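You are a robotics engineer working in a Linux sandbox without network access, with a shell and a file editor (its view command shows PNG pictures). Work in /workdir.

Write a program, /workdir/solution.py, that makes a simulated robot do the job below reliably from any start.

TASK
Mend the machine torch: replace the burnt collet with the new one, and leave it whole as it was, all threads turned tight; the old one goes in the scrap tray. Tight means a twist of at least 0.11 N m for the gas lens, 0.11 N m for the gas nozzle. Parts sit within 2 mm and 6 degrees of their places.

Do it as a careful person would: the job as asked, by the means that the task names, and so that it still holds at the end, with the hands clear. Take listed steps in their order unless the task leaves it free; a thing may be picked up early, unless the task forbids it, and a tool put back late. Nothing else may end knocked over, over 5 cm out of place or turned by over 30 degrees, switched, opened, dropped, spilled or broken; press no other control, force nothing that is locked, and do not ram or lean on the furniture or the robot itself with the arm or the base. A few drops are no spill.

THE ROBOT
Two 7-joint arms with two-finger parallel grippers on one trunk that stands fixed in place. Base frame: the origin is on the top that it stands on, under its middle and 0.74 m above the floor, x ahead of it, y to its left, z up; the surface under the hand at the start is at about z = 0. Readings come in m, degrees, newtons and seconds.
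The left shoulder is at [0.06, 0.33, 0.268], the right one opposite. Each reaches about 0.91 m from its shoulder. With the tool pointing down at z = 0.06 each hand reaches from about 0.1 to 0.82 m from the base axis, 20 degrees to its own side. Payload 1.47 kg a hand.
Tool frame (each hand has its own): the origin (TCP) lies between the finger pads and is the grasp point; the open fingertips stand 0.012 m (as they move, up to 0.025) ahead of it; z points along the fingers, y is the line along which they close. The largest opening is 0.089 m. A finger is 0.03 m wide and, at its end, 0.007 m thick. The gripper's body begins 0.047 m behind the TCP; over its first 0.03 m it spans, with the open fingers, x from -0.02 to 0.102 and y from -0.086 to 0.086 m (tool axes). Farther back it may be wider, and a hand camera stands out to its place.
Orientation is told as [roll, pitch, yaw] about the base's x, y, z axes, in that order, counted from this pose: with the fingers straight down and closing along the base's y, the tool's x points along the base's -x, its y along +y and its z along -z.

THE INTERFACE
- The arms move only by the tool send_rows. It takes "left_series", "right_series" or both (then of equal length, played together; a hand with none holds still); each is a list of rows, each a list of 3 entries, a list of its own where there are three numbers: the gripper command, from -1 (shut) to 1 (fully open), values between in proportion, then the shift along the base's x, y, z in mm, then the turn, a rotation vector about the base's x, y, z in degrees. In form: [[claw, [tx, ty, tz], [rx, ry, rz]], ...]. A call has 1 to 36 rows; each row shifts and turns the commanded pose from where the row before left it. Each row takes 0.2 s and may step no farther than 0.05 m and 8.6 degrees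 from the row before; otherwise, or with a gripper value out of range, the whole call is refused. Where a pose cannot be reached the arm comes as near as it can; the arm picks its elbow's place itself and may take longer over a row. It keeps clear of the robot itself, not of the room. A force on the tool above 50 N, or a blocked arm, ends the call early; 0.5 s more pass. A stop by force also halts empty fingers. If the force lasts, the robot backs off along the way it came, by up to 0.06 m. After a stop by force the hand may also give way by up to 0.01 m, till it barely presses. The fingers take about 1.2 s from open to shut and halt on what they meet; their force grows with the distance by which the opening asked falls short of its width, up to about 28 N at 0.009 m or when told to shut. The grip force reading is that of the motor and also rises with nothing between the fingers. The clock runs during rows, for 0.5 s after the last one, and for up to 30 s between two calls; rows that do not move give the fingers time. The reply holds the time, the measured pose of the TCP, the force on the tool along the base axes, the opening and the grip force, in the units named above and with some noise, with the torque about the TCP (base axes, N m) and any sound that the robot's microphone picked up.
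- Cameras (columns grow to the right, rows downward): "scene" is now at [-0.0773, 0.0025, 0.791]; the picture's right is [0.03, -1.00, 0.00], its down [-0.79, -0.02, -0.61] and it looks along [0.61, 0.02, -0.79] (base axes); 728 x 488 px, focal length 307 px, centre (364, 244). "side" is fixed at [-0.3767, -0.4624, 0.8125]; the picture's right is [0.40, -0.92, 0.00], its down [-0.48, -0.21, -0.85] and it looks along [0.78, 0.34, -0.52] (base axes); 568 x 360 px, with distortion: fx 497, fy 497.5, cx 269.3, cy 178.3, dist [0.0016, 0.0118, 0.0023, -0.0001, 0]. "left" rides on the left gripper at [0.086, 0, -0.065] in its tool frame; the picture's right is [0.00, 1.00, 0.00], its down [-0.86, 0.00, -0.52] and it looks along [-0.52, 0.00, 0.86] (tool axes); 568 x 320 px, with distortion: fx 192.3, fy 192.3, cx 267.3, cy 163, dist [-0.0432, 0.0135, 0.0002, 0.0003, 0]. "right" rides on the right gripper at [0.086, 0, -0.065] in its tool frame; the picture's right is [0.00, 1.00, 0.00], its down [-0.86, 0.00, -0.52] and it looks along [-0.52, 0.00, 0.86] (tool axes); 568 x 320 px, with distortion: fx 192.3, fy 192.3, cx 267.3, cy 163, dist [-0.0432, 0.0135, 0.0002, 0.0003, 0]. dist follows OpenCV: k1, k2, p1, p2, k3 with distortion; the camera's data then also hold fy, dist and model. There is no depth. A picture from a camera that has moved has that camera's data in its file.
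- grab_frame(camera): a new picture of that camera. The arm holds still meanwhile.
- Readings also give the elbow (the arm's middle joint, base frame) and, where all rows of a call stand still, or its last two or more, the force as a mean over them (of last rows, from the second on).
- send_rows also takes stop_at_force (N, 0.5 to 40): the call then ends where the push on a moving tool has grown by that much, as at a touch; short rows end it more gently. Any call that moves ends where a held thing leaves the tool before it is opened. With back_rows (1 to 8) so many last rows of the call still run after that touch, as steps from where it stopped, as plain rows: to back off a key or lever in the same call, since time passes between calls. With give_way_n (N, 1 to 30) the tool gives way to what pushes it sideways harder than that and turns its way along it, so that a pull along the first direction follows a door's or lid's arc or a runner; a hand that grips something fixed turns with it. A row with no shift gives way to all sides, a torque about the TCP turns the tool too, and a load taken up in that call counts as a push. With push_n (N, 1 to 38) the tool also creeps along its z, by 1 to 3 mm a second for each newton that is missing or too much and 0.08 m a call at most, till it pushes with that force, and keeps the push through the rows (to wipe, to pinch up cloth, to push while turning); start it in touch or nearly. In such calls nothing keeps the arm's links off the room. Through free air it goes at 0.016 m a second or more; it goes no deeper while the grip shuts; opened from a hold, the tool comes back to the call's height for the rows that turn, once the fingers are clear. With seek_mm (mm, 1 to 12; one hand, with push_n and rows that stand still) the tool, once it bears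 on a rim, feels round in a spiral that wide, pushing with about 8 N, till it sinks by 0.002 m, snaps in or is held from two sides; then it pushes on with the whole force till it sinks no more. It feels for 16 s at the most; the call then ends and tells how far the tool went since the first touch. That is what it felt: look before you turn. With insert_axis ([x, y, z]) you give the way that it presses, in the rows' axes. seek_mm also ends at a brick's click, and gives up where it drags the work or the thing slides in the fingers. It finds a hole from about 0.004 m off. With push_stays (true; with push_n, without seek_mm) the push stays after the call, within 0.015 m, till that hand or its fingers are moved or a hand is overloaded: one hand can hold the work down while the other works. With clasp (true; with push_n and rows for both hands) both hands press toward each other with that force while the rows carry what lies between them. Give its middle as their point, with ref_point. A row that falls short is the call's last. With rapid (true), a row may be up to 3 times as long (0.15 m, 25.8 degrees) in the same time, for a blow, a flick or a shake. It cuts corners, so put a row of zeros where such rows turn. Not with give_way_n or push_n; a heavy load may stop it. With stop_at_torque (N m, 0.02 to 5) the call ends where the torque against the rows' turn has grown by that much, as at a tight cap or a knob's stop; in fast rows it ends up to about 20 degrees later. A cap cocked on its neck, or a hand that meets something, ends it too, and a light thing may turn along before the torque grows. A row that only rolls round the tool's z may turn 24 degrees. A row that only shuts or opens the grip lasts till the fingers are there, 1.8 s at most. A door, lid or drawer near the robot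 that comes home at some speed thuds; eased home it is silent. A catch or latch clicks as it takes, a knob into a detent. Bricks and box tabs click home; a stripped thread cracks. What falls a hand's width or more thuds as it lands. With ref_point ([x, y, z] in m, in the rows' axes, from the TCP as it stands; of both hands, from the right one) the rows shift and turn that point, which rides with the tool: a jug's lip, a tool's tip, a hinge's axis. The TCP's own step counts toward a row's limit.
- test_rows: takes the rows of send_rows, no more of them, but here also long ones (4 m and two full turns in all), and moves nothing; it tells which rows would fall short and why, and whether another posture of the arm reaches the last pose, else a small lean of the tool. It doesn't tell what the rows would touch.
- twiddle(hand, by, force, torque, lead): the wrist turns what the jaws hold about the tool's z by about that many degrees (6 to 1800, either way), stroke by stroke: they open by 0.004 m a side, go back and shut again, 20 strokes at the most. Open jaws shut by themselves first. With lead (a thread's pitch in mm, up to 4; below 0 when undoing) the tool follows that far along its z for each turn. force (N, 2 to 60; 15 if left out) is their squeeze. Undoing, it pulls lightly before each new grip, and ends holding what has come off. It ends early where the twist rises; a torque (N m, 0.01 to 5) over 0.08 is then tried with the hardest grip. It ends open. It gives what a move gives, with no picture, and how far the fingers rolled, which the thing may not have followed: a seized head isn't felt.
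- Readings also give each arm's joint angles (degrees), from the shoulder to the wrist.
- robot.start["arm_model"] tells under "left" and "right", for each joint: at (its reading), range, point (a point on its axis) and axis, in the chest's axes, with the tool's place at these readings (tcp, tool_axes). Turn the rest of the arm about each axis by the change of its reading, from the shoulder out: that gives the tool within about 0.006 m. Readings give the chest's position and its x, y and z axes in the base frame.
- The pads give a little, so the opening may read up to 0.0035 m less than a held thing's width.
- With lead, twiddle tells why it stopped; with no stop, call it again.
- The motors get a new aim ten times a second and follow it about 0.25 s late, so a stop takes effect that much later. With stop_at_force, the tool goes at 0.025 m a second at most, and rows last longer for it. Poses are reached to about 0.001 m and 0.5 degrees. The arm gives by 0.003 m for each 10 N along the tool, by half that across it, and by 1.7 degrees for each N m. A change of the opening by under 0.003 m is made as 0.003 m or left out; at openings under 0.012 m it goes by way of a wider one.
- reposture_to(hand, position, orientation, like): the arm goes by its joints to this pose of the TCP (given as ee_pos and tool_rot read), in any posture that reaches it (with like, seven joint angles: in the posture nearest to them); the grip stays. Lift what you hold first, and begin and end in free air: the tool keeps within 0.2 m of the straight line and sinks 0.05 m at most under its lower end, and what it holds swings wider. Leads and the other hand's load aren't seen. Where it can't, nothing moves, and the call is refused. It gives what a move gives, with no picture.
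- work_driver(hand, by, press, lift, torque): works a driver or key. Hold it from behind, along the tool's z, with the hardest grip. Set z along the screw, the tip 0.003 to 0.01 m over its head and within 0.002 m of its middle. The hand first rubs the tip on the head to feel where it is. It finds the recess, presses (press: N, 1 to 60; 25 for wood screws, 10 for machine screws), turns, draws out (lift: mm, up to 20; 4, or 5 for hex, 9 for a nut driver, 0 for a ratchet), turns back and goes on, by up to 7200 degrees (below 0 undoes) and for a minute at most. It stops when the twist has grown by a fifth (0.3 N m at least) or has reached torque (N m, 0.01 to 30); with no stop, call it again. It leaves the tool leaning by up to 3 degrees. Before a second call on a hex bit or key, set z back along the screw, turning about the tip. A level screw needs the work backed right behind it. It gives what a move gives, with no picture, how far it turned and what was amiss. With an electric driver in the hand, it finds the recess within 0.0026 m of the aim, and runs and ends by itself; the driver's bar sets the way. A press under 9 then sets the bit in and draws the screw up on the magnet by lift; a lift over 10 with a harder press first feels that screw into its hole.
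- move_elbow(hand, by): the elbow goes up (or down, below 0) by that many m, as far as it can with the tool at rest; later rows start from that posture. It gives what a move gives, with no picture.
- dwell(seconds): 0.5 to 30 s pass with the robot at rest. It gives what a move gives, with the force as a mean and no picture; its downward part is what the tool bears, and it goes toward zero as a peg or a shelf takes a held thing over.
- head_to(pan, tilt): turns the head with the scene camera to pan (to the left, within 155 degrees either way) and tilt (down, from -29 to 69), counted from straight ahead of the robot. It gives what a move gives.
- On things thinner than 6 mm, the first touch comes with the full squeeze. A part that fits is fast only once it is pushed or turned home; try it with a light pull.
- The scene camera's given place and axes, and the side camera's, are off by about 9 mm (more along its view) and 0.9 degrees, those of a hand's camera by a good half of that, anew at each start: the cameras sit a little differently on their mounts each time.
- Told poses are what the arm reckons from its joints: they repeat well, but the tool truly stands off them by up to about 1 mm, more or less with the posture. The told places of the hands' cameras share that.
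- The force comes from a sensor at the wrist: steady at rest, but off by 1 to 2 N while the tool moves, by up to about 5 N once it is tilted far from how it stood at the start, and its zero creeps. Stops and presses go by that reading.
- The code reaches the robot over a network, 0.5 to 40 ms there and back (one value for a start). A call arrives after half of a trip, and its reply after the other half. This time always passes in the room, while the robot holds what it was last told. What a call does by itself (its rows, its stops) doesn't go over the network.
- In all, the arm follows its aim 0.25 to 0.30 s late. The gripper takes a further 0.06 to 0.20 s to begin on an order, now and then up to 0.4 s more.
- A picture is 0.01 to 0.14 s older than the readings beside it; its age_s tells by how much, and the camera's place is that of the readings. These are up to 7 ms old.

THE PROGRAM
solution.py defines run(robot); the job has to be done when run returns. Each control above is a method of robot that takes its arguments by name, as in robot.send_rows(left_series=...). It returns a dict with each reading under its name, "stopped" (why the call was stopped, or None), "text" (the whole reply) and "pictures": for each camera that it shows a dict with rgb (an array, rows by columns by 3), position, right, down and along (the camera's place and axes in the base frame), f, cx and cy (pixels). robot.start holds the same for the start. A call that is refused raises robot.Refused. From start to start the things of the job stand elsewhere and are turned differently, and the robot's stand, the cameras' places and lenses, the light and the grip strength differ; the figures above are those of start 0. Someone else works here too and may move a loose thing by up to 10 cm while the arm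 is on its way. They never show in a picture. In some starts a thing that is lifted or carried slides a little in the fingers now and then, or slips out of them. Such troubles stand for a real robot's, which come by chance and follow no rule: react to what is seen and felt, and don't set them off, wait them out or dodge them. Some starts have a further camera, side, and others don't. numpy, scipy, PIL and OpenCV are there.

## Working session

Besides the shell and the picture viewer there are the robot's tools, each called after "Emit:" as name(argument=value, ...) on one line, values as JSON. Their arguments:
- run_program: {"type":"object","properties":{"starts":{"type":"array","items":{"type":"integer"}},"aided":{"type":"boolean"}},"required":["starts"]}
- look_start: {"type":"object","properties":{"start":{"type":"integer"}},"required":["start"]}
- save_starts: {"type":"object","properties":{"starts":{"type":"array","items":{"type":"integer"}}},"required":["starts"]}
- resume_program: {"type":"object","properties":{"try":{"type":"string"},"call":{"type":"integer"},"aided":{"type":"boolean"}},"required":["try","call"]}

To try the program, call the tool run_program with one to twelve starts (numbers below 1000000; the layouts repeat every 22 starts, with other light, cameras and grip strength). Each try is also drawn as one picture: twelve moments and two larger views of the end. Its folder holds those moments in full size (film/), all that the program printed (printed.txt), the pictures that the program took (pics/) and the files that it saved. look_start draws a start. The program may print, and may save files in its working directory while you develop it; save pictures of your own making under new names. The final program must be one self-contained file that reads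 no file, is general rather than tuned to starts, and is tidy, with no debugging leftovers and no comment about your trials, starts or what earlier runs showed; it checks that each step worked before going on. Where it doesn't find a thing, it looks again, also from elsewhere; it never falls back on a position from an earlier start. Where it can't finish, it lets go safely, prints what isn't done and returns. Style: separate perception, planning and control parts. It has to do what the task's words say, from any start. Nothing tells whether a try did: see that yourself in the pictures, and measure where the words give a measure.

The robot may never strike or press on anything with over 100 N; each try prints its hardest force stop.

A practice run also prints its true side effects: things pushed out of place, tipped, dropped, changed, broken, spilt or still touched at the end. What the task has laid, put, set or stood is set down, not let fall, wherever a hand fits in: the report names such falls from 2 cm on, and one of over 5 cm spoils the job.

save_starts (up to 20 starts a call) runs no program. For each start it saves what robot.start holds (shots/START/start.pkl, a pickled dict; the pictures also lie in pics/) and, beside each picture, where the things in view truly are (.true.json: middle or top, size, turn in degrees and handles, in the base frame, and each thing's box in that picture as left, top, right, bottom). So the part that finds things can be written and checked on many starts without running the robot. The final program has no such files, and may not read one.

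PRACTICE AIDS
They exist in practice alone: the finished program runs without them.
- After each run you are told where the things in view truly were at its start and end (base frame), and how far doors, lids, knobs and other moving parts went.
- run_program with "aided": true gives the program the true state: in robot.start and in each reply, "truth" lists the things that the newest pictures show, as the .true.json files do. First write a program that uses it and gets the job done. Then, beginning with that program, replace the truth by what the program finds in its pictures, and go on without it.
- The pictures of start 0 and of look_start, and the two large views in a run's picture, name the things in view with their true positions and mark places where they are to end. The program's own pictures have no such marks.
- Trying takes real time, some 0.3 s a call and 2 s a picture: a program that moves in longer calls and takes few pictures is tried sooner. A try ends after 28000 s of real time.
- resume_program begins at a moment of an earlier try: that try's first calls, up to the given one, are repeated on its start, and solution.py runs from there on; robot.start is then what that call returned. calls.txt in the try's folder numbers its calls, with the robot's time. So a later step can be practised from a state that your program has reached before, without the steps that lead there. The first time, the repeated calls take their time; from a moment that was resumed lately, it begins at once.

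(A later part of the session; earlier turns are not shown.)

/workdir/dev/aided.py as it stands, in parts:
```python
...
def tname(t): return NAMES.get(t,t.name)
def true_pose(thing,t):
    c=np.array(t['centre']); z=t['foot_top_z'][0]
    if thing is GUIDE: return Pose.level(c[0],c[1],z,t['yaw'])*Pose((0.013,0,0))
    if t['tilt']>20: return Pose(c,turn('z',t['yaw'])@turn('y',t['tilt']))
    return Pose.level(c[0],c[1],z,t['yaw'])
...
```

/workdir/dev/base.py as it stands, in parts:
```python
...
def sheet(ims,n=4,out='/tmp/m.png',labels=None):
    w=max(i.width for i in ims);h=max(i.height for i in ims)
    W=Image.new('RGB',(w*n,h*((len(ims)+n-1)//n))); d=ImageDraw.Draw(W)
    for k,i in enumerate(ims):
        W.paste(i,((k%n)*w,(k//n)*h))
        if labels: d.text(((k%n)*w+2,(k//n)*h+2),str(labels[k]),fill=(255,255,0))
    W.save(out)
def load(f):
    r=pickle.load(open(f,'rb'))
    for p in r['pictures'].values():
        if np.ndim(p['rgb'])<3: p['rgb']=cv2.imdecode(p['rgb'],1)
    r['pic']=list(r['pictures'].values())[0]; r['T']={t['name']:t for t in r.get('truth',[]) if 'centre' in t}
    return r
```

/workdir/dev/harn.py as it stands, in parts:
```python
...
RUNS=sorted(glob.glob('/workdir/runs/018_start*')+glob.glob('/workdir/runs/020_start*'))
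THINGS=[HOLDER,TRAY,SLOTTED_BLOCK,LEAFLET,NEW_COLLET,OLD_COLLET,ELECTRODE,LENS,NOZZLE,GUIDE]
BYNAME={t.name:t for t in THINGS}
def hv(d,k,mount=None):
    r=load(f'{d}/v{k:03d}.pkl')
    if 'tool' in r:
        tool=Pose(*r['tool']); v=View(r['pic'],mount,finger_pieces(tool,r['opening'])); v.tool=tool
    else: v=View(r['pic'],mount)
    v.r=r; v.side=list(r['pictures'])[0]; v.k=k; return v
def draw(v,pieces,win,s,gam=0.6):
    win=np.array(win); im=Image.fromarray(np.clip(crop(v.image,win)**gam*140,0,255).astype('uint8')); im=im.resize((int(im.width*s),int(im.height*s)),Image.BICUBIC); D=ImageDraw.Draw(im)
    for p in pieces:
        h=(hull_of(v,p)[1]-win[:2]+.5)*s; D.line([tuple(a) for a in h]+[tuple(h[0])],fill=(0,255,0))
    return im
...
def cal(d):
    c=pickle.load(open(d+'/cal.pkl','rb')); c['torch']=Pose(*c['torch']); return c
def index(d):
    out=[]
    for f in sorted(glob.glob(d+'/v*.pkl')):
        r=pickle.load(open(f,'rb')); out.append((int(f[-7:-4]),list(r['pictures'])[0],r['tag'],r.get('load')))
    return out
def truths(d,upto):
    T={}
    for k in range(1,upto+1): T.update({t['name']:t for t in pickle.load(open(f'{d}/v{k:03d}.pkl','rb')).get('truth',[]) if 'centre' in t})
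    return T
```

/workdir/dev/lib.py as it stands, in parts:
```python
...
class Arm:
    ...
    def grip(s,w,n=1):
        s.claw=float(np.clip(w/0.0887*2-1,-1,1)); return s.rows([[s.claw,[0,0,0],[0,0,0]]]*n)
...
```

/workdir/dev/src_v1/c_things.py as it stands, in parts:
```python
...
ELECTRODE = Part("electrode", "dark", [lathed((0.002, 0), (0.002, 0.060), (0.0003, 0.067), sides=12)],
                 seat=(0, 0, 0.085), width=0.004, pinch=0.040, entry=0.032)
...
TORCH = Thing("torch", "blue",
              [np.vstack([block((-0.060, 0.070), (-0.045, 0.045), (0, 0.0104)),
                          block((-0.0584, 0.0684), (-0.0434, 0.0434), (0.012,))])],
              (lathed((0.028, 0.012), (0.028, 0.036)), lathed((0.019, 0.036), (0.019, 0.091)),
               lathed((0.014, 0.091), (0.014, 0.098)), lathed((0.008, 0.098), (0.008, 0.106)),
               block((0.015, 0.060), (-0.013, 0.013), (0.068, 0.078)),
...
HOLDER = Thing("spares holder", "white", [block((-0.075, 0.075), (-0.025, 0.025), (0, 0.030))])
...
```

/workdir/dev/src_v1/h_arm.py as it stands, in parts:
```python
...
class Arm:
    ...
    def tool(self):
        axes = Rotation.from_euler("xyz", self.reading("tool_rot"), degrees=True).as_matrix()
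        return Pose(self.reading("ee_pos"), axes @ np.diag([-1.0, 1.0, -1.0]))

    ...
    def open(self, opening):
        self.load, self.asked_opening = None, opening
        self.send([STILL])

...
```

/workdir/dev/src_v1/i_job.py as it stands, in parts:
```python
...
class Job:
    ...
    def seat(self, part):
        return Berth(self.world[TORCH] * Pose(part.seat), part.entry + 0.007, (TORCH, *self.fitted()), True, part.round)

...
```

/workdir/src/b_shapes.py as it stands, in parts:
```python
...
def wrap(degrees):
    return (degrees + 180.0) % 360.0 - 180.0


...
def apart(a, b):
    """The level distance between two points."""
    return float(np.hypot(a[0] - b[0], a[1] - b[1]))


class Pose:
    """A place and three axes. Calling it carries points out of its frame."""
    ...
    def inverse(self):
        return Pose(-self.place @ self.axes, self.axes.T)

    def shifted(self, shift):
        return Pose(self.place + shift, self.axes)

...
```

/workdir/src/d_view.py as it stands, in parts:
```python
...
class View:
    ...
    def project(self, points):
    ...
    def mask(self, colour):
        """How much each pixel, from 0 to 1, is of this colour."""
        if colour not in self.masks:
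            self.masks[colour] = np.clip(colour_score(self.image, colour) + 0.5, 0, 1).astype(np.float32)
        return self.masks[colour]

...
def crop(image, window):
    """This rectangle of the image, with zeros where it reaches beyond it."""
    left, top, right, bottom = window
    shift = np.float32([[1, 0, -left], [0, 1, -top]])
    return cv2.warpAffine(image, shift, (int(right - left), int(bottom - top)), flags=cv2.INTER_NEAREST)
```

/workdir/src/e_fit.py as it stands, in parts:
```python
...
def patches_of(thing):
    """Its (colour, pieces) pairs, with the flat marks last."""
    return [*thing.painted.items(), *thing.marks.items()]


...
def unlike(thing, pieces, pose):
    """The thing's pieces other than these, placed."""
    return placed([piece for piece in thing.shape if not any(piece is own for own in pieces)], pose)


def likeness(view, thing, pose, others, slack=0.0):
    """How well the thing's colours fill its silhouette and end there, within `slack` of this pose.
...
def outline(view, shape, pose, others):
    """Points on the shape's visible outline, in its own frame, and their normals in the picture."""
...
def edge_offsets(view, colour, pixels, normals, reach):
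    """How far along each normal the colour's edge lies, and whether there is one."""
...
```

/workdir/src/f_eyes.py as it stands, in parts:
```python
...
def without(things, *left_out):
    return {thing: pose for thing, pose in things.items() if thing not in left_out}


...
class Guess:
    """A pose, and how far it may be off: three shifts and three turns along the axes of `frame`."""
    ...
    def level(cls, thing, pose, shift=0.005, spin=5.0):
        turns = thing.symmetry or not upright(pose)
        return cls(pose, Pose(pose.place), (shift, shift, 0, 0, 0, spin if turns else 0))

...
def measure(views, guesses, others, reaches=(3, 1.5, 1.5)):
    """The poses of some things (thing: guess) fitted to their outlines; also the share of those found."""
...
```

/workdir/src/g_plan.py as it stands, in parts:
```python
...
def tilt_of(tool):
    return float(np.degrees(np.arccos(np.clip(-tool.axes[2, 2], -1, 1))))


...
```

View /tmp/m.png

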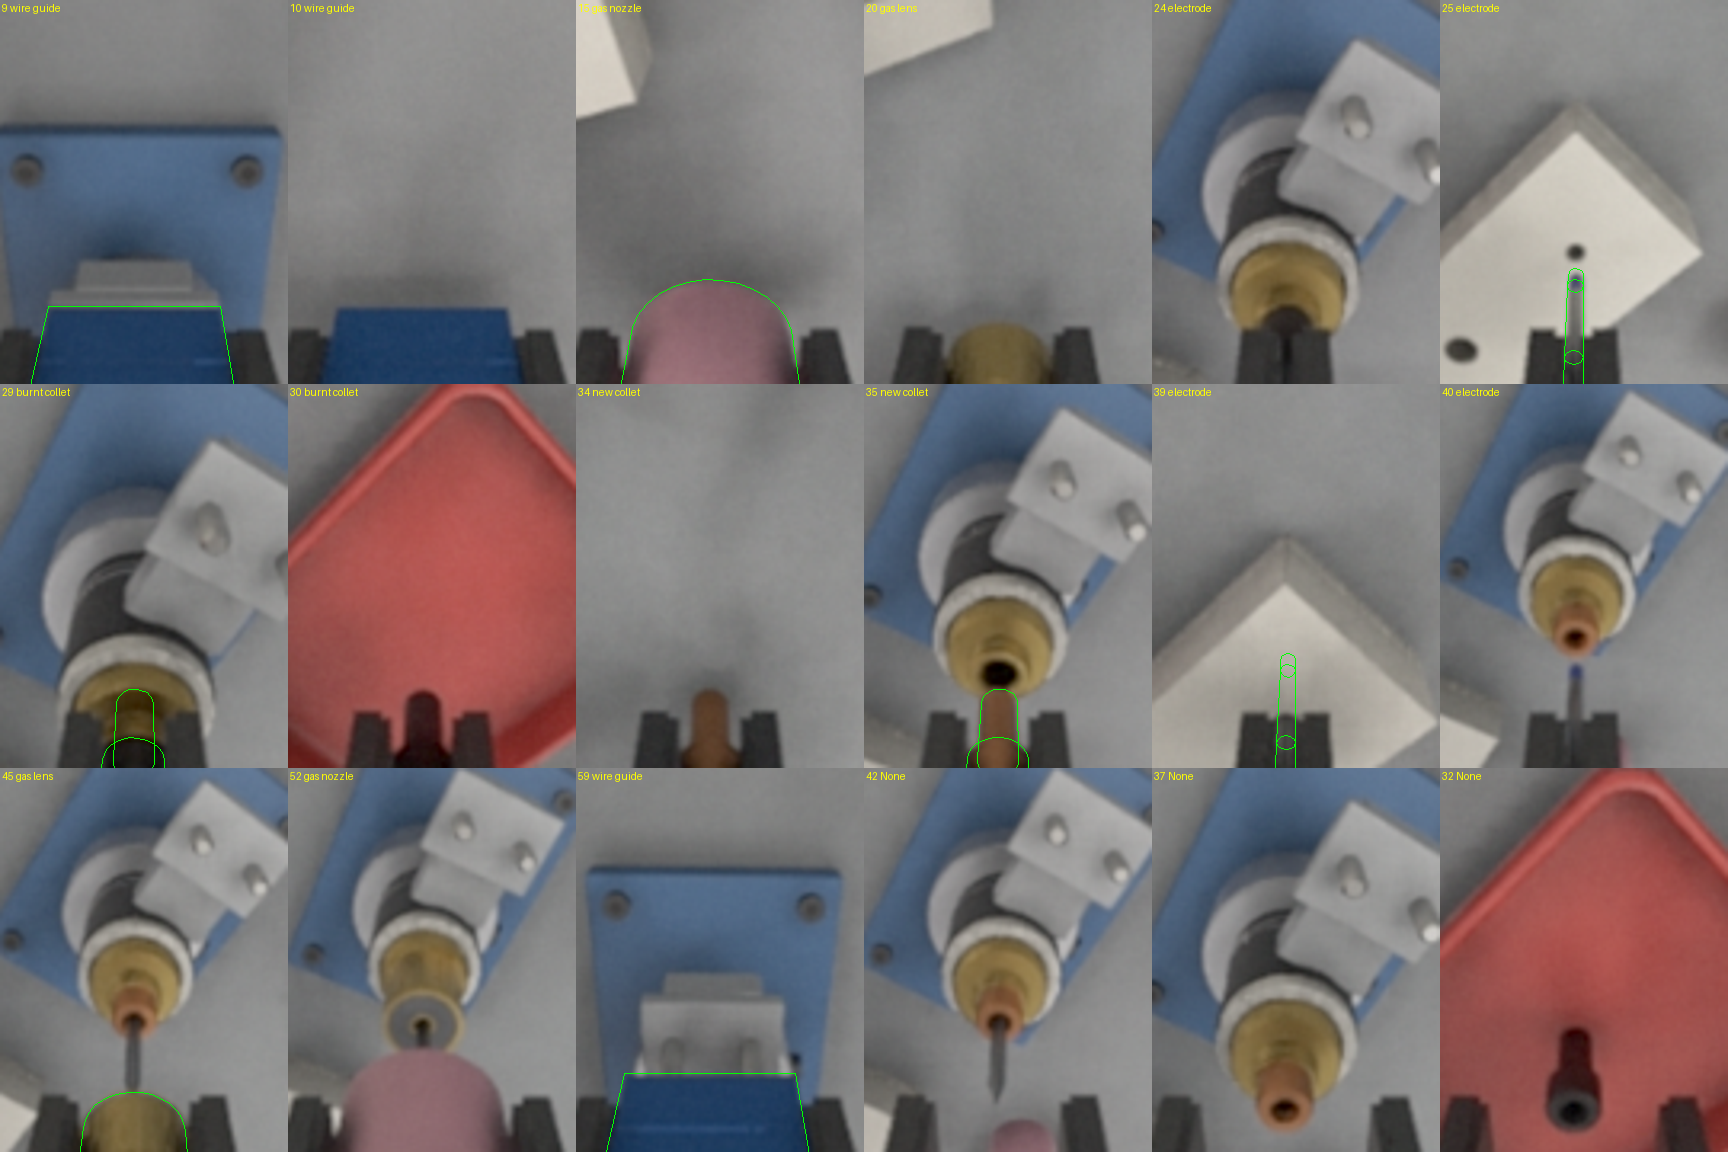

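```bash
cd /workdir; cat >> dev/harn.py <<'E'
def states(d):
    """yield (view, world from truth-ish) for each hand view after calibration"""
    c=cal(d); T=truths(d,7); idx=index(d)
    for k,side,tag,ld in idx:
        r=pickle.load(open(f'{d}/v{k:03d}.pkl','rb')); now={t['name']:t for t in r.get('truth',[]) if 'centre' in t}; T.update(now)
        if k<8 or side!=c['side']: continue
        W={TORCH:c['torch']}
        for th in THINGS:
            if tname(th) in T and th.name!=ld:
                p=true_pose(th,T[tname(th)])
                if isinstance(th,Part) and apart(p.place,c['torch'](th.seat))<0.004 and p.place[2]>0.08: p=c['torch']*Pose(th.seat)
                W[th]=p
        yield k,tag,ld and BYNAME[ld],W,now,c
E
cat > /tmp/t5.py <<'E'
exec(open('/workdir/dev/harn.py').read())
for d in [d for d in RUNS if '020' in d][int(sys.argv[1])::2]:
    last=None
    for k,tag,part,W,now,c in states(d):
        first=(tag,part)!=last; last=(tag,part)
        if not(tag=='put' and part and first): continue
        v=hv(d,k,c['mount']); grip=Pose(*v.r['grip']); at=v.tool*grip
        frame=Pose.level(*at((0,0,part.pinch)),v.tool.yaw); t=time.time()
        sc,w,_=likeness(v,part,at,W,0.006)
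        g=Guess(at,frame,(0.0007,0.0005,0.004,0.3,1.0,0))
        m,sh=measure([v],{part:g},W,(5,3,1.5,1.5)); ch=frame.inverse()*m[part]*at.inverse()*frame
        foot=(m[part].place-at.place)@frame.axes
        line=f"{d[-3:]} {k:2d} {part.name:12s} like {sc:.2f} w{w:.2f} sh {sh:.2f} foot {np.round(foot*1000,1)} rot {np.round(Rotation.from_matrix(ch.axes).as_rotvec(degrees=True),1)}"
        if tname(part) in now: line+=f" true {np.round((true_pose(part,now[tname(part)]).place-at.place)@frame.axes*1000,1)} t{now[tname(part)]['tilt']}"
        for th in (TORCH,HOLDER):
            if apart(at.place,W[th].place)<0.06 and (th is TORCH)==(at.place[2]>0.09) and (th is TORCH or part is ELECTRODE):
                m2,sh2=measure([v],{th:Guess.level(th,W[th],0.002,1.0)},{**without(W,th),part:at})
                line+=f" | {th.name[:6]} {np.round((m2[th].place-W[th].place)@frame.axes*1000,1)[:2]} {wrap(m2[th].yaw-W[th].yaw):.1f} sh {sh2:.2f}"
        print(line)
E
export OMP_NUM_THREADS=1 OPENBLAS_NUM_THREADS=1; python3 /tmp/t5.py 0 > /tmp/o0 2>&1 & python3 /tmp/t5.py 1 > /tmp/o1 2>&1; wait; cat /tmp/o0 /tmp/o1 | sort -k3,4 -s | sed 's/  */ /g;s/\[ /[/g'
```

```text
300 30 burnt collet like 0.79 w1.00 sh 0.48 foot [-0.2 -0.3 -0.8] rot [0. -0.1 -0. ] true [-0.1 0.6 1.1] t1
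302 30 burnt collet like 0.69 w1.00 sh 0.38 foot [-0.2 0.3 -0.2] rot [0.1 0.1 0. ] true [0.6 -0.2 -0.8] t1
304 30 burnt collet like 0.64 w1.00 sh 0.27 foot [-0.1 -0.2 -0. ] rot [-0. -0. 0.] true [0.4 -0.1 -0. ] t1
306 30 burnt collet like 0.63 w1.00 sh 0.18 foot [-0.1 -0.4 0.6] rot [-0. -0.1 0. ] true [0. -0.2 -0.4] t0
310 30 burnt collet like 0.75 w1.00 sh 0.34 foot [-0.2 -0.3 0.5] rot [0. -0.1 -0. ] true [0.4 -0.1 0.7] t1
303 30 burnt collet like 0.75 w1.00 sh 0.00 foot [0. 0. 0.] rot [0. -0. -0.] true [-0.3 0.7 0.1] t1
305 30 burnt collet like 0.72 w1.00 sh 0.39 foot [-0.3 -0.4 -0.3] rot [0. -0.1 0. ] true [-0.2 -0.2 -0.5] t0
307 30 burnt collet like 0.65 w1.00 sh 0.30 foot [-0.2 0.2 -0.8] rot [-0. 0.3 -0. ] true [-0. -1.1 0.3] t1
309 30 burnt collet like 0.62 w1.00 sh 0.31 foot [-0.1 0.3 -0.3] rot [0. 0.1 0. ] true [-0.4 0.2 -0.5] t0
317 30 burnt collet like 0.71 w1.00 sh 0.33 foot [-0.4 -0.5 1.7] rot [0.1 0.2 0. ] true [-1. 0.3 0.4] t0
300 25 electrode like 0.59 w0.86 sh 0.89 foot [-0.2 -0. -0.7] rot [-0.1 0.2 0. ] true [-0.3 0.5 -0.2] t0 | spares [1.1 -0.4] 0.2 sh 0.95
300 40 electrode like 0.65 w0.85 sh 0.92 foot [-0.3 -0.3 4.4] rot [-0.2 0.2 -0. ] true [-1.8 0.5 -0.1] t3 | torch [-0.1 0. ] -0.0 sh 0.79
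302 25 electrode like 0.57 w0.94 sh 0.71 foot [1.7 0.3 -1.1] rot [-0. -1.7 -0. ] true [-0. -0.9 -0.7] t0 | spares [-0.4 0.3] 0.7 sh 0.92
302 45 electrode like 0.65 w0.93 sh 0.79 foot [-0.1 0.1 1.3] rot [0. 0. 0.] true [0.2 -0.7 0.6] t0 | torch [0.5 -0.1] -0.1 sh 0.78
304 25 electrode like 0.61 w0.91 sh 0.63 foot [0.4 -0.2 -0.1] rot [0.1 -0.4 -0. ] true [-0.2 -0.5 -0.8] t0 | spares [-0.6 0.2] -0.4 sh 0.98
304 40 electrode like 0.61 w0.91 sh 0.78 foot [-0.5 -0.1 3.8] rot [0. 0.4 0. ] true [1. -0.1 0. ] t4 | torch [0.2 0.1] -0.0 sh 0.77
306 25 electrode like 0.62 w0.94 sh 0.69 foot [-0.1 -0.5 -0.2] rot [-0.2 0.1 0. ] true [0.1 -0.5 -0.6] t0 | spares [-0.5 0. ] -0.4 sh 0.90
306 40 electrode like 0.66 w0.92 sh 0.82 foot [0.2 -0.5 0.8] rot [-0. -0.3 -0. ] true [-0.2 -0.4 0.1] t3 | torch [0.5 0.2] -0.2 sh 0.85
310 25 electrode like 0.58 w1.00 sh 0.87 foot [-1. -0.4 0.5] rot [-0.1 0.9 -0. ] true [0.4 0.1 -0.6] t0 | spares [-0.6 -0.1] 0.4 sh 0.93
310 40 electrode like 0.64 w1.00 sh 0.81 foot [-1.7 -0.3 2.7] rot [0.4 1.6 0. ] true [-0.3 -0.4 0.2] t1 | torch [0.1 0.4] -0.1 sh 0.72
301 25 electrode like 0.46 w0.86 sh 0.82 foot [-0.1 -0.6 -0.7] rot [-0.2 0.1 0. ] true [0.2 0.5 0.1] t0 | spares [0.6 -1.1] 0.2 sh 0.94
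301 45 electrode like 0.58 w0.83 sh 0.57 foot [-1.6 -0.1 0.5] rot [0.1 1.7 -0. ] true [-0.5 0.9 -0.5] t1 | torch [0.5 0.1] -0.1 sh 0.94
303 25 electrode like 0.51 w0.91 sh 0.77 foot [-0.7 0.6 2.9] rot [-0.2 0.7 -0. ] true [0.3 0.3 -0.8] t0 | spares [-2.3 0.3] 0.1 sh 0.98
303 40 electrode like 0.62 w0.91 sh 0.94 foot [-1.5 0.7 1.7] rot [-0.2 1.5 0. ] true [0.8 0.1 0.3] t0 | torch [0.1 -0.2] 0.2 sh 0.81
305 25 electrode like 0.68 w0.96 sh 0.87 foot [-0.6 -0.3 0.5] rot [-0.2 0.6 0. ] true [0.1 0.5 -0.1] t0 | spares [-0.6 0. ] 0.5 sh 0.95
305 40 electrode like 0.72 w0.97 sh 0.80 foot [0.1 -0.6 3.2] rot [-0.2 -0.3 0. ] true [0.2 -0.1 -0.1] t0 | torch [-0.3 0.1] 0.1 sh 0.76
307 25 electrode like 0.64 w0.92 sh 0.75 foot [1.1 0.2 -1. ] rot [0.1 -1.1 0. ] true [0.6 -1.1 0.4] t0 | spares [0.4 1.4] 0.0 sh 0.96
307 40 electrode like 0.69 w0.89 sh 0.87 foot [0. 0.3 0.1] rot [-0.2 -0.1 -0. ] true [0.1 -1.1 0.7] t1 | torch [0.4 0.5] -0.2 sh 0.87
309 25 electrode like 0.61 w0.89 sh 0.85 foot [-0.2 -0.2 0.2] rot [0.1 0.2 0. ] true [0.2 0.3 -0.4] t0 | spares [0. -0.3] -0.3 sh 0.91
309 40 electrode like 0.67 w0.90 sh 0.90 foot [-0.5 -0. 0.2] rot [0.1 0.4 0. ] true [0.9 0.3 -0.3] t0 | torch [0.3 -0. ] -0.3 sh 0.78
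317 25 electrode like 0.60 w1.00 sh 0.68 foot [-0.9 -0. 2.2] rot [-0.2 0.8 -0. ] true [-0.2 0. -0.9] t0 | spares [-1.3 -0.1] -0.2 sh 0.95
317 40 electrode like 0.62 w1.00 sh 0.48 foot [-1. 0.1 -0.7] rot [-0.2 1. -0. ] true [0.5 0.1 -0.7] t6 | torch [0.1 0.3] -0.3 sh 0.82
300 20 gas lens like 0.66 w1.00 sh 0.63 foot [0.2 0.4 1.3] rot [0.1 0. 0. ] true [-1.1 0.6 -0.1] t0
302 20 gas lens like 0.71 w1.00 sh 0.99 foot [0. 0.1 1.3] rot [-0.1 -0.2 0. ] true [0.2 0. -0.4] t0
302 50 gas lens like 0.63 w1.00 sh 0.55 foot [-0.2 0.4 0.5] rot [0. 0.1 -0. ] true [-0.2 -0.2 0. ] t0 | torch [0.1 0. ] -0.1 sh 0.89
302 53 gas lens like 0.38 w0.24 sh 0.48 foot [-0. 1. -1.] rot [-0. -0.1 0. ] true [0.4 -0.4 0.1] t0 | torch [-0.7 -0.2] -0.0 sh 0.89
304 20 gas lens like 0.70 w1.00 sh 1.00 foot [0.4 -0.3 1.1] rot [-0.1 -0.1 0. ] true [0.1 -0.5 -0.4] t0
304 45 gas lens like 0.67 w1.00 sh 0.62 foot [-0. -0.1 -0.1] rot [-0.1 -0. 0. ] true [0.5 0.1 -0.1] t0 | torch [0.2 0.2] -0.4 sh 0.84
304 48 gas lens like 0.38 w0.30 sh 0.54 foot [-0.5 -0.3 0. ] rot [0.1 -0.2 0. ] true [-0.4 -0.2 0.3] t0 | torch [-0.4 0.1] -0.1 sh 0.95
306 20 gas lens like 0.70 w1.00 sh 0.00 foot [-0. 0. 0.] rot [-0. -0. 0.] true [1.1 0.1 0.4] t0
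306 45 gas lens like 0.67 w1.00 sh 0.55 foot [-0.3 -0.3 0.4] rot [-0.1 -0.2 -0. ] true [-1.1 0.4 -0.1] t0 | torch [0.4 0. ] -0.3 sh 0.87
306 48 gas lens like 0.45 w0.30 sh 0.43 foot [-0.1 0.3 -1.2] rot [0. -0. 0.] true [-0.4 0.2 0.1] t0 | torch [-0.3 0.1] -0.1 sh 0.91
310 20 gas lens like 0.58 w1.00 sh 0.70 foot [0.3 -0. 1.1] rot [-0.1 0.4 -0. ] true [1.1 -0.2 0.1] t0
310 45 gas lens like 0.67 w1.00 sh 0.55 foot [-0.1 -0.6 1.2] rot [-0. -0.2 0. ] true [-0.3 0.1 0.2] t0 | torch [-0.5 0.2] -0.2 sh 0.74
310 48 gas lens like 0.40 w0.28 sh 0.51 foot [0.3 0.3 -0.3] rot [0. -0. 0.] true [-0.4 0.1 -0.3] t0 | torch [-0.6 0.1] -0.2 sh 0.86
301 20 gas lens like 0.67 w1.00 sh 0.68 foot [-0.3 -0.4 0.4] rot [-0.2 -0.5 0. ] true [-0.3 0.4 -0.2] t0
301 50 gas lens like 0.59 w1.00 sh 0.75 foot [0.1 -0.7 0.4] rot [-0. -0.1 0. ] true [-0.3 1. 0.5] t0 | torch [0.1 -0.2] -0.0 sh 0.90
301 53 gas lens like 0.32 w0.27 sh 0.87 foot [0.5 -0.4 -0.5] rot [-0.1 -0.2 -0. ] true [0.1 0.5 -0.3] t0 | torch [-0.2 -0.3] 0.2 sh 0.80
303 20 gas lens like 0.65 w1.00 sh 0.53 foot [-0.2 -0.3 1.4] rot [0. -0. -0.] true [0.1 0.8 -0.5] t0
303 45 gas lens like 0.65 w1.00 sh 0.55 foot [-0.1 0.9 0.7] rot [-0. -0.1 0. ] true [1.4 0.4 0.3] t0 | torch [-0.1 -0.1] 0.2 sh 0.88
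303 48 gas lens like 0.33 w0.22 sh 0.00 foot [0. -0. 0.] rot [0. 0. -0.] true [0.2 0.7 -0.4] t0 | torch [-0.5 0.1] 0.0 sh 0.97
305 20 gas lens like 0.61 w1.00 sh 0.55 foot [0.1 -0.4 1.4] rot [-0. 0.4 -0. ] true [0.3 0. 0.2] t0
305 45 gas lens like 0.66 w1.00 sh 0.50 foot [-0.1 -0.1 0.9] rot [0. 0. 0.] true [0.3 0.2 0.8] t0 | torch [-0.2 0.4] -0.1 sh 0.75
305 48 gas lens like 0.36 w0.24 sh 0.00 foot [-0. 0. 0.] rot [-0. -0. 0.] true [0.6 0.2 0. ] t0 | torch [-0.6 0.1] -0.4 sh 0.76
307 20 gas lens like 0.67 w1.00 sh 0.76 foot [0.4 0.1 -0.1] rot [-0. 0.5 0. ] true [-0.7 -1.2 -1.5] t0
307 45 gas lens like 0.67 w1.00 sh 0.61 foot [0.1 0.2 0.2] rot [-0. -0.3 -0. ] true [0.4 -1.6 0.4] t0 | torch [0.2 0.3] -0.2 sh 0.90
307 48 gas lens like 0.36 w0.27 sh 0.52 foot [-0.2 0.1 -0.7] rot [0. -0.1 0. ] true [0.7 -1.1 0.6] t0 | torch [-0.6 -0. ] -0.1 sh 0.82
309 20 gas lens like 0.64 w1.00 sh 0.76 foot [0. 0. 0.7] rot [-0. 0.2 0. ] true [-0.8 0.5 -0.9] t0
309 45 gas lens like 0.64 w1.00 sh 0.72 foot [0.1 0.1 0.2] rot [0. -0.3 0. ] true [0.2 0.7 -0.3] t0 | torch [0.3 -0. ] -0.3 sh 0.79
309 48 gas lens like 0.36 w0.30 sh 0.54 foot [-0. 0.1 -0.8] rot [0. -0.1 -0. ] true [0.4 0.1 -0.2] t0 | torch [-0.5 0.2] -0.2 sh 0.83
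317 20 gas lens like 0.67 w1.00 sh 0.65 foot [0.4 -0.2 1.4] rot [0. 0.9 0. ] true [1.2 -0.5 0.4] t0
317 45 gas lens like 0.67 w1.00 sh 0.63 foot [-0.2 -0.4 1.3] rot [-0.1 0. 0. ] true [0.4 -0.7 -0.2] t0 | torch [0.4 -0.2] -0.0 sh 0.90
317 48 gas lens like 0.32 w0.25 sh 0.58 foot [-0.1 -0.4 1.2] rot [-0. 0. 0.] true [0. 0.2 0.1] t0 | torch [-0.5 -0.1] -0.1 sh 0.77
300 15 gas nozzle like 0.90 w1.00 sh 0.76 foot [-0.3 -0. -2. ] rot [1. 0. 0.] true [1.1 1.2 0.7] t0
302 15 gas nozzle like 0.81 w1.00 sh 0.64 foot [-2.4 0.4 -2.5] rot [0.6 2.2 0. ] true [-1.1 -0.4 -0.7] t0
302 57 gas nozzle like 0.78 w1.00 sh 0.69 foot [-0. 0.8 0.2] rot [0.1 -0. 0. ] true [-0.6 -0.1 -0.6] t0 | torch [-0.1 0.2] -0.0 sh 0.81
302 60 gas nozzle like 0.58 w0.46 sh 0.21 foot [0.4 -0.3 -2.6] rot [0.1 0.2 0. ] true [0.2 -0.4 -0.2] t0 | torch [-0.7 0.3] -0.0 sh 0.91
304 15 gas nozzle like 0.82 w1.00 sh 0.73 foot [-2.3 0.2 -2.2] rot [0.7 2.3 -0. ] true [-0.2 -0. -0.3] t0
304 52 gas nozzle like 0.61 w1.00 sh 0.49 foot [-1.7 0.1 -1.4] rot [-0.7 2.3 -0. ] true [-0.2 0.5 0. ] t0 | torch [0.1 0.4] -0.2 sh 0.82
304 55 gas nozzle like 0.41 w0.49 sh 0.26 foot [0.3 -0.5 -1.5] rot [0.2 0. 0. ] true [0.3 -0.1 0.1] t0 | torch [-0.5 0.2] -0.1 sh 0.88
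306 15 gas nozzle like 0.84 w1.00 sh 0.60 foot [-1.1 -0.4 -2.8] rot [0.4 0.9 0. ] true [1.3 0.2 -0.5] t0
306 52 gas nozzle like 0.80 w1.00 sh 0.58 foot [-1.6 -0.3 -1.5] rot [-0.5 1.4 0. ] true [-0.8 0.6 -0.1] t0 | torch [0.1 0.2] -0.1 sh 0.85
306 55 gas nozzle like 0.54 w0.48 sh 0.00 foot [0.1 -0.3 -1.8] rot [0. 0. 0.] true [0.4 0.2 -0.5] t0 | torch [-0.4 0.4] -0.2 sh 0.94
310 15 gas nozzle like 0.49 w1.00 sh 0.70 foot [-1. -0.4 -1.2] rot [-0.6 1.5 0. ] true [0.9 0.3 0.2] t0
310 52 gas nozzle like 0.95 w1.00 sh 0.89 foot [0.2 -0.8 1.2] rot [-0.1 -0.2 -0. ] true [-0.2 0.2 0.2] t0 | torch [-0.2 -0.1] -0.2 sh 0.86
310 55 gas nozzle like 0.76 w0.53 sh 0.74 foot [-0.1 -0.7 -0.1] rot [-0.1 -0.3 -0. ] true [-0.4 -0. -0.6] t0 | torch [-0.5 0.5] -0.3 sh 0.87
301 15 gas nozzle like 0.81 w1.00 sh 0.91 foot [0.6 -0.4 0.7] rot [0.2 -0.7 -0. ] true [0.1 0.8 0.4] t0
301 57 gas nozzle like 0.94 w1.00 sh 0.85 foot [0.7 -0.8 0.2] rot [-0. -0.4 -0. ] true [0.1 0. -0.7] t0 | torch [0. -0.3] 0.0 sh 0.89
301 60 gas nozzle like 0.74 w0.50 sh 0.76 foot [-0.6 -0.1 0.3] rot [0.2 -0.3 0. ] true [-2. 0.6 -0.2] t0 | torch [-0.4 -0.1] -0.1 sh 0.95
303 15 gas nozzle like 0.91 w1.00 sh 0.62 foot [-1.1 0.9 -1.5] rot [1. 0.6 -0. ] true [0.7 0.2 -0.4] t0
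303 52 gas nozzle like 0.91 w1.00 sh 0.81 foot [0.1 0.8 -0.2] rot [-0.2 -0.1 0. ] true [0.2 0.2 -1.1] t0 | torch [-0.1 0.1] -0.0 sh 0.86
303 55 gas nozzle like 0.80 w0.33 sh 0.73 foot [-1.2 0.8 0.8] rot [0. -0.3 0. ] true [-0.4 0.6 0.1] t0 | torch [-0.3 0. ] -0.1 sh 0.99
305 15 gas nozzle like 0.65 w1.00 sh 0.00 foot [0. 0. 0.] rot [0. 0. -0.] true [-0.1 0.3 -0.9] t0
305 52 gas nozzle like 0.85 w1.00 sh 0.94 foot [1.1 -0.4 -3.7] rot [0.3 -0.7 -0. ] true [0.2 -0.1 -4.1] t0 | torch [-0.5 -0.4] 0.1 sh 0.80
305 56 gas nozzle like 0.77 w0.50 sh 0.83 foot [-0.1 -0.3 0.6] rot [0.3 -0.1 0. ] true [-0.4 -0. 0.3] t0 | torch [-0.4 0.3] -0.1 sh 0.92
307 15 gas nozzle like 0.28 w1.00 sh 0.58 foot [-1.8 0.2 -1.8] rot [-0.7 1.3 -0. ] true [-1.5 -1.4 -0.5] t0
307 52 gas nozzle like 0.65 w1.00 sh 0.67 foot [1. 0.4 0.5] rot [0.2 -0.9 0. ] true [0.5 -1.5 0.1] t0 | torch [-0.4 0.3] -0.2 sh 0.84
307 55 gas nozzle like 0.60 w0.49 sh 0.49 foot [-0.1 0.3 -0.9] rot [-0. -0. 0.] true [0.9 -1.2 -0.4] t0 | torch [-0.6 0.3] -0.2 sh 0.89
309 15 gas nozzle like 0.81 w1.00 sh 0.74 foot [0.4 -0.1 0.3] rot [0. -0.8 0. ] true [0.2 -0.4 -0.7] t0
309 52 gas nozzle like 0.67 w1.00 sh 0.48 foot [-1.3 -0. -1.6] rot [0.5 0.9 -0. ] true [-0.6 0.3 -0.3] t0 | torch [0.2 0. ] -0.2 sh 0.82
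309 55 gas nozzle like 0.52 w0.46 sh 0.26 foot [0.2 -0.6 -1.2] rot [0.2 0.2 0. ] true [-1.5 0.3 -0. ] t0 | torch [-1. 0.1] -0.2 sh 0.86
317 15 gas nozzle like 0.84 w1.00 sh 0.58 foot [1.1 -0.3 1.4] rot [-0.1 -0.1 0. ] true [0.6 -0.5 -0.2] t0
317 52 gas nozzle like 0.65 w1.00 sh 0.60 foot [-1.5 -0.5 -1.3] rot [-0.6 1.9 0. ] true [0.3 -1. 0.4] t0 | torch [0.1 0.4] -0.3 sh 0.87
317 55 gas nozzle like 0.49 w0.54 sh 0.39 foot [-1.2 -0.3 0.8] rot [0.3 0.2 0. ] true [-0.9 0.1 -0.4] t0 | torch [-0.6 0.4] -0.4 sh 0.83
300 35 new collet like 0.89 w1.00 sh 0.92 foot [0.1 -0.4 -1.3] rot [-0.4 -0.1 -0. ] true [0.2 -0.1 0.2] t1 | torch [0. -0.2] 0.3 sh 0.75
304 35 new collet like 0.87 w1.00 sh 0.97 foot [0.5 0.2 -0. ] rot [0.4 -1. 0. ] true [0.4 0.3 0.5] t1 | torch [0.1 0.2] -0.1 sh 0.87
306 35 new collet like 0.87 w1.00 sh 0.90 foot [-0.8 -0.3 -0.6] rot [0.1 0.4 -0. ] true [-0.1 -0. 0.4] t0 | torch [0.5 0.3] -0.2 sh 0.88
310 35 new collet like 0.91 w1.00 sh 0.95 foot [-1.4 0.1 1.2] rot [0.5 2. 0. ] true [-1.2 0.5 0.1] t2 | torch [0. 0.2] -0.0 sh 0.75
301 40 new collet like 0.87 w1.00 sh 0.92 foot [0.4 -0.5 -1.5] rot [0.2 -0.8 0. ] true [0.7 0.1 -0.3] t1 | torch [0.2 -0.1] 0.1 sh 0.84
303 35 new collet like 0.90 w1.00 sh 0.89 foot [-0.9 1.1 2.2] rot [0. 1. -0.] true [-1. 0.7 -0.3] t1 | torch [0.3 0. ] 0.2 sh 0.92
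305 35 new collet like 0.90 w1.00 sh 0.93 foot [-0.7 -0.3 -0.6] rot [-0.1 0.6 0. ] true [0.4 0.1 -0. ] t1 | torch [0.4 0.5] 0.3 sh 0.69
307 35 new collet like 0.88 w1.00 sh 0.94 foot [-0.5 0.3 -0.6] rot [0.1 0.4 0. ] true [-0.1 -1. 0.4] t0 | torch [0.1 0.2] -0.3 sh 0.84
309 35 new collet like 0.83 w1.00 sh 0.96 foot [0.2 -0.7 -0.4] rot [-0.6 0.1 0. ] true [0.2 -0.3 -0.7] t2 | torch [0.3 -0. ] -0.2 sh 0.85
317 35 new collet like 0.87 w1.00 sh 0.92 foot [0.7 -0.1 0.5] rot [0.1 -1.3 -0. ] true [0.2 0. 0.3] t0 | torch [0.4 0.3] -0.3 sh 0.94
300 10 wire guide like 0.93 w1.00 sh 0.90 foot [-0.1 0.4 -0.9] rot [0.3 -0.9 0. ] true [0.6 1. -0.1] t0
302 10 wire guide like 0.87 w1.00 sh 0.86 foot [-0.1 0.3 0. ] rot [0.3 -1.3 -0. ] true [-0.7 -0.3 -0.4] t0
302 64 wire guide like 0.72 w0.21 sh 0.77 foot [-0.3 0.5 -0.2] rot [0.4 -1.8 -0. ] true [-0. 0.2 -1. ] t0 | torch [-0.3 -0.6] -0.3 sh 0.95
304 10 wire guide like 0.91 w1.00 sh 0.87 foot [-0.3 -0.5 -0.2] rot [-0. -0.9 0. ] true [-1.2 -0.5 -0.4] t0
304 59 wire guide like 0.87 w0.67 sh 0.90 foot [0.2 -0.3 0.4] rot [-0.2 -1. 0. ] true [-0.5 0.2 -0.2] t0 | torch [-1.1 0.4] -0.1 sh 0.98
306 10 wire guide like 0.89 w1.00 sh 0.97 foot [-0.5 -0.3 -0.6] rot [-0.1 -1.4 0. ] true [-0.2 0.4 0.2] t0
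306 59 wire guide like 0.72 w0.56 sh 0.92 foot [-0.3 -0. 0.1] rot [0.1 -0.7 0. ] true [-0.8 0.5 -0.4] t0 | torch [-0.7 0.7] -0.1 sh 0.98
308 10 wire guide like 0.91 w1.00 sh 0.90 foot [-0.7 0.5 -0.8] rot [0.1 -0. 0. ] true [0.4 0.6 0.4] t0
310 10 wire guide like 0.95 w1.00 sh 0.93 foot [-0.7 -0.5 0. ] rot [0.2 -0.2 -0. ] true [0.2 -0. 0.4] t0
310 59 wire guide like 0.93 w1.00 sh 0.90 foot [-1. -0.3 0.7] rot [0. 0.5 -0. ] true [-0.6 -0.2 0.4] t0 | torch [0.2 0.5] 0.0 sh 0.98
301 10 wire guide like 0.95 w1.00 sh 0.92 foot [0. -0.2 0. ] rot [0.1 -0.1 0. ] true [0.1 -0. -0.3] t0
301 64 wire guide like 0.93 w1.00 sh 0.90 foot [-0.5 -0.2 -0.1] rot [0.1 -0.1 -0. ] true [0. 0.8 0.1] t0 | torch [-0.3 0.2] -0.0 sh 0.98
303 10 wire guide like 0.91 w1.00 sh 0.84 foot [-1.5 0.7 0.6] rot [0.1 0.1 0. ] true [-1.2 -0.1 -0.9] t0
303 59 wire guide like 0.87 w0.78 sh 0.93 foot [0.1 1.3 0.8] rot [0.1 -0.6 0. ] true [-0.2 -0.5 0.4] t0 | torch [-1.3 0.2] -0.0 sh 0.95
305 10 wire guide like 0.95 w1.00 sh 0.90 foot [-0.8 -0.1 -0.4] rot [0.2 -0.6 -0. ] true [0.5 -0.6 0.1] t0
305 60 wire guide like 0.92 w1.00 sh 0.88 foot [-1.1 0. -0. ] rot [0.1 -0.3 -0. ] true [-0.4 0.6 -0.1] t0 | torch [-0.2 0.5] -0.0 sh 0.88
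307 10 wire guide like 0.91 w1.00 sh 0.96 foot [-0.5 0.4 0.2] rot [0.2 -0.8 -0. ] true [-0.4 -1. -0.4] t0
307 59 wire guide like 0.88 w0.79 sh 0.93 foot [-0.4 0.1 -1.5] rot [-0.1 -1.5 -0. ] true [0.6 -1.6 -0.3] t0 | torch [-0.6 0.3] -0.2 sh 0.97
309 10 wire guide like 0.90 w1.00 sh 0.86 foot [0.6 -0.1 0.5] rot [0. -0. 0.] true [0.4 0.3 0. ] t0
309 59 wire guide like 0.89 w0.62 sh 0.90 foot [0.3 0.1 0.7] rot [-0.2 0. 0. ] true [-0.7 0.8 -0.4] t0 | torch [-0.5 0.4] -0.2 sh 0.98
317 10 wire guide like 0.91 w1.00 sh 0.89 foot [-1.2 -0.3 0.1] rot [0.1 -0.1 0. ] true [-0.6 -0.6 -0.1] t0
317 59 wire guide like 0.89 w0.80 sh 0.95 foot [-0.1 -0.1 0.7] rot [0.3 -1.5 0. ] true [-0.2 0.4 -0.3] t0 | torch [-0.8 0.1] -0.1 sh 0.96
```

```bash
cd /workdir; cat > /tmp/t6.py <<'E'
exec(open('/workdir/dev/harn.py').read())
rows=[]
for d in [d for d in RUNS if '020' in d][int(sys.argv[1])::2]:
    last=None; prev=None
    for k,tag,part,W,now,c in states(d):
        first=(tag,part)!=last; last=(tag,part)
        if tag=='pick' and part: prev=k
        if not(tag=='put' and part and first and k<33 and prev): continue
        v=hv(d,k,c['mount']); grip=Pose(*v.r['grip']); pv=hv(d,prev,c['mount'])
        at0=pv.tool*grip; seat=c['torch']*Pose(part.seat)
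        if apart(at0.place,seat.place)>0.01: continue
        off=(seat.place-at0.place)*(1,1,0); g2=pv.tool.inverse()*at0.shifted(off); g2=g2.shifted((0,grip.place[1]-g2.place[1],0)); at=v.tool*g2
        frame=Pose.level(*at((0,0,part.pinch)),v.tool.yaw)
        m,sh=measure([v],{part:Guess(at,frame,(0.003,0.001,0,0,0,0))},W,(5,3,1.5,1.5)); fx=(m[part].place-at.place)@frame.axes*1000
        m,sh2=measure([v],{part:Guess(at,frame,(0,0.001,0.004,0,0,0))},W,(5,3,1.5,1.5)); fz=(m[part].place-at.place)@frame.axes*1000
        print(f"{part.name:12s} {d[-3:]} off {1000*(g2.place-grip.place)[0]:5.1f} x {fx[0]:5.1f} y {fx[1]:5.1f} sh {sh:.2f}  | z {fz[2]:5.1f} sh {sh2:.2f} tilt {tilt_of(v.tool):.0f} mountz {c['mount'][2]*1000:.1f}")
E
export OMP_NUM_THREADS=1 OPENBLAS_NUM_THREADS=1; python3 /tmp/t6.py 0 > /tmp/o0 2>&1 & python3 /tmp/t6.py 1 > /tmp/o1 2>&1; wait; cat /tmp/o0 /tmp/o1 | sort
```

```text
burnt collet 300 off   1.3 x  -0.6 y  -0.4 sh 0.45  | z   0.6 sh 0.44 tilt 0 mountz -6.9
burnt collet 302 off  -0.1 x   0.2 y   0.3 sh 0.37  | z  -0.1 sh 0.34 tilt 0 mountz -6.6
burnt collet 303 off  -1.5 x  -0.0 y   0.0 sh 0.00  | z   0.0 sh 0.00 tilt 0 mountz -4.2
burnt collet 304 off  -0.1 x  -0.0 y  -0.2 sh 0.25  | z   0.1 sh 0.20 tilt 0 mountz -6.1
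burnt collet 305 off  -0.1 x   0.0 y  -0.4 sh 0.37  | z   0.0 sh 0.36 tilt 0 mountz 0.1
burnt collet 306 off  -0.3 x  -0.5 y  -0.4 sh 0.24  | z   0.5 sh 0.16 tilt 0 mountz -1.7
burnt collet 307 off   0.9 x   0.2 y   0.1 sh 0.26  | z  -0.0 sh 0.28 tilt 0 mountz -2.4
burnt collet 309 off   0.1 x   0.0 y   0.3 sh 0.32  | z  -0.0 sh 0.30 tilt 0 mountz 0.2
burnt collet 310 off  -0.6 x  -0.2 y  -0.3 sh 0.35  | z   0.2 sh 0.34 tilt 0 mountz 5.5
burnt collet 317 off  -1.2 x  -0.9 y  -0.6 sh 0.39  | z   1.0 sh 0.37 tilt 0 mountz 7.1
electrode    300 off   1.3 x  -1.0 y  -0.0 sh 0.85  | z   1.5 sh 0.91 tilt 0 mountz -6.9
electrode    301 off   0.8 x  -0.4 y  -0.6 sh 0.82  | z   0.6 sh 0.80 tilt 10 mountz 11.9
electrode    302 off  -0.1 x   2.0 y   0.3 sh 0.70  | z  -1.7 sh 0.64 tilt 0 mountz -6.6
electrode    303 off  -1.7 x  -0.7 y   0.8 sh 0.77  | z   1.0 sh 0.75 tilt 0 mountz -4.2
electrode    304 off  -0.1 x  -0.4 y  -0.2 sh 0.54  | z   0.1 sh 0.63 tilt 0 mountz -6.1
electrode    305 off  -0.1 x  -0.9 y  -0.2 sh 0.85  | z   1.4 sh 0.77 tilt 0 mountz 0.1
electrode    306 off  -0.3 x  -0.7 y  -0.4 sh 0.77  | z  -0.0 sh 0.66 tilt 0 mountz -1.7
electrode    307 off   0.9 x   2.2 y   0.3 sh 0.58  | z  -3.1 sh 0.58 tilt 1 mountz -2.4
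electrode    309 off  -0.0 x  -0.2 y  -0.2 sh 0.85  | z   0.7 sh 0.81 tilt 0 mountz 0.2
electrode    310 off  -0.7 x  -0.6 y  -0.4 sh 0.84  | z   0.8 sh 0.83 tilt 0 mountz 5.5
electrode    317 off  -1.3 x  -0.9 y   0.0 sh 0.75  | z   0.7 sh 0.72 tilt 0 mountz 7.1
gas lens     300 off  -0.4 x  -0.8 y   0.5 sh 0.59  | z   0.7 sh 0.62 tilt 0 mountz -6.9
gas lens     301 off  -0.8 x  -0.1 y  -0.4 sh 0.68  | z   0.1 sh 0.66 tilt 0 mountz 11.9
gas lens     302 off   1.2 x  -2.5 y   0.1 sh 0.99  | z   2.5 sh 0.99 tilt 0 mountz -6.6
gas lens     303 off   0.9 x  -2.6 y  -0.3 sh 0.54  | z   2.4 sh 0.54 tilt 0 mountz -4.2
gas lens     304 off   0.3 x  -1.0 y  -0.3 sh 1.00  | z   1.0 sh 1.00 tilt 0 mountz -6.1
gas lens     305 off   0.4 x  -1.7 y  -0.4 sh 0.53  | z   1.4 sh 0.58 tilt 0 mountz 0.1
gas lens     306 off  -0.2 x   0.0 y  -0.0 sh 0.00  | z   0.0 sh 0.00 tilt 0 mountz -1.7
gas lens     307 off  -0.2 x   0.7 y   0.1 sh 0.76  | z  -0.7 sh 0.72 tilt 0 mountz -2.4
gas lens     309 off  -0.8 x   0.3 y   0.1 sh 0.58  | z  -0.3 sh 0.58 tilt 0 mountz 0.2
gas lens     310 off   0.0 x  -1.0 y  -0.1 sh 0.69  | z   0.8 sh 0.70 tilt 0 mountz 5.5
gas lens     317 off   1.0 x  -1.0 y  -0.2 sh 0.51  | z   1.0 sh 0.56 tilt 0 mountz 7.1
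gas nozzle   300 off   0.1 x   0.7 y  -0.0 sh 0.76  | z  -1.8 sh 0.64 tilt 1 mountz -6.9
gas nozzle   301 off  -1.4 x   0.7 y  -0.6 sh 0.90  | z  -0.4 sh 0.89 tilt 0 mountz 11.9
gas nozzle   302 off   0.8 x  -1.2 y   0.5 sh 0.52  | z  -0.8 sh 0.40 tilt 0 mountz -6.6
gas nozzle   303 off   0.2 x  -1.0 y   0.9 sh 0.77  | z  -0.6 sh 0.51 tilt 0 mountz -4.2
gas nozzle   304 off  -0.3 x   0.1 y   0.0 sh 0.62  | z  -1.4 sh 0.61 tilt 0 mountz -6.1
gas nozzle   305 off  -0.1 x   0.0 y   0.0 sh 0.00  | z   0.0 sh 0.00 tilt 0 mountz 0.1
gas nozzle   306 off  -0.5 x   3.9 y  -0.4 sh 0.38  | z  -2.7 sh 0.60 tilt 0 mountz -1.7
gas nozzle   307 off   1.4 x  -0.2 y   0.4 sh 0.45  | z   0.0 sh 0.42 tilt 0 mountz -2.4
gas nozzle   309 off  -0.4 x   0.1 y   0.0 sh 0.77  | z  -0.1 sh 0.74 tilt 0 mountz 0.2
gas nozzle   310 off   0.0 x   1.5 y  -0.1 sh 0.54  | z  -0.9 sh 0.62 tilt 0 mountz 5.5
gas nozzle   317 off   0.0 x   0.7 y  -0.2 sh 0.56  | z  -0.5 sh 0.57 tilt 0 mountz 7.1
wire guide   300 off   1.1 x  -0.4 y   0.1 sh 0.91  | z   0.3 sh 0.90 tilt 0 mountz -6.9
wire guide   301 off   0.6 x  -0.7 y  -0.3 sh 0.91  | z   0.5 sh 0.88 tilt 0 mountz 11.9
wire guide   302 off  -0.4 x  -0.0 y   0.1 sh 0.83  | z   0.0 sh 0.83 tilt 10 mountz -6.6
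wire guide   303 off  -0.6 x  -1.5 y   0.7 sh 0.80  | z   1.5 sh 0.86 tilt 0 mountz -4.2
wire guide   304 off   0.0 x  -0.3 y  -0.5 sh 0.86  | z   0.3 sh 0.83 tilt 0 mountz -6.1
wire guide   305 off  -0.2 x  -0.3 y  -0.2 sh 0.89  | z   0.2 sh 0.89 tilt 0 mountz 0.1
wire guide   306 off   0.1 x  -0.3 y  -0.3 sh 0.95  | z   0.4 sh 0.95 tilt 10 mountz -1.7
wire guide   307 off   0.2 x  -0.9 y   0.3 sh 0.94  | z   1.0 sh 0.94 tilt 0 mountz -2.4
wire guide   308 off   0.0 x  -0.0 y   0.4 sh 0.90  | z   0.0 sh 0.90 tilt 0 mountz 9.5
wire guide   309 off   0.2 x  -0.1 y  -0.1 sh 0.87  | z   0.2 sh 0.87 tilt 0 mountz 0.2
wire guide   310 off  -0.8 x  -0.1 y  -0.7 sh 0.94  | z   0.1 sh 0.94 tilt 0 mountz 5.5
wire guide   317 off  -0.9 x  -0.3 y  -0.3 sh 0.88  | z   0.3 sh 0.89 tilt 0 mountz 7.1
```

```bash
cd /workdir; cat > /tmp/t3.py <<'E'
exec(open('/workdir/dev/harn.py').read())
ims=[];lab=[]
for n,k in eval(sys.argv[1]):
    d=[d for d in RUNS if d.endswith(str(n))][0]; c=cal(d)
    v=hv(d,k,c['mount']); r=v.r; part=BYNAME[r['load']]; at=v.tool*Pose(*r['grip']); p=v.project(at.place)[0].astype(int); w=(p[0]-40,p[1]-25,p[0]+40,p[1]+45); s=3.6
    im=draw(v,[],w,s,0.7); D=ImageDraw.Draw(im)
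    for colour,shape in patches_of(part):
        pts,nr=outline(v,shape,at,unlike(part,shape,at))
        if len(pts):
            px=v.project(at(pts)); o,f=edge_offsets(v,colour,px,nr,1.5)
            for a,b in zip(px+o[:,None]*nr,f):
                u=(a-w[:2]+.5)*s; D.ellipse([*(u-1),*(u+1)],fill=(0,255,0) if b else (255,0,0))
    ims.append(im); lab.append(f"{n} {k} {r['load']} {v.image[p[1]+4,p[0]].round(2)}")
    ims.append(Image.fromarray((crop(v.mask(part.colour),w)*255).astype('uint8')).resize(im.size).convert('RGB')); lab.append('')
sheet(ims,6,labels=lab)
E
python3 /tmp/t3.py "[(306,15),(305,15),(307,15),(310,15),(306,20),(303,20),(302,25),(307,25),(303,25),(303,30),(304,52),(302,20)]"
```

```text
(no output)
```

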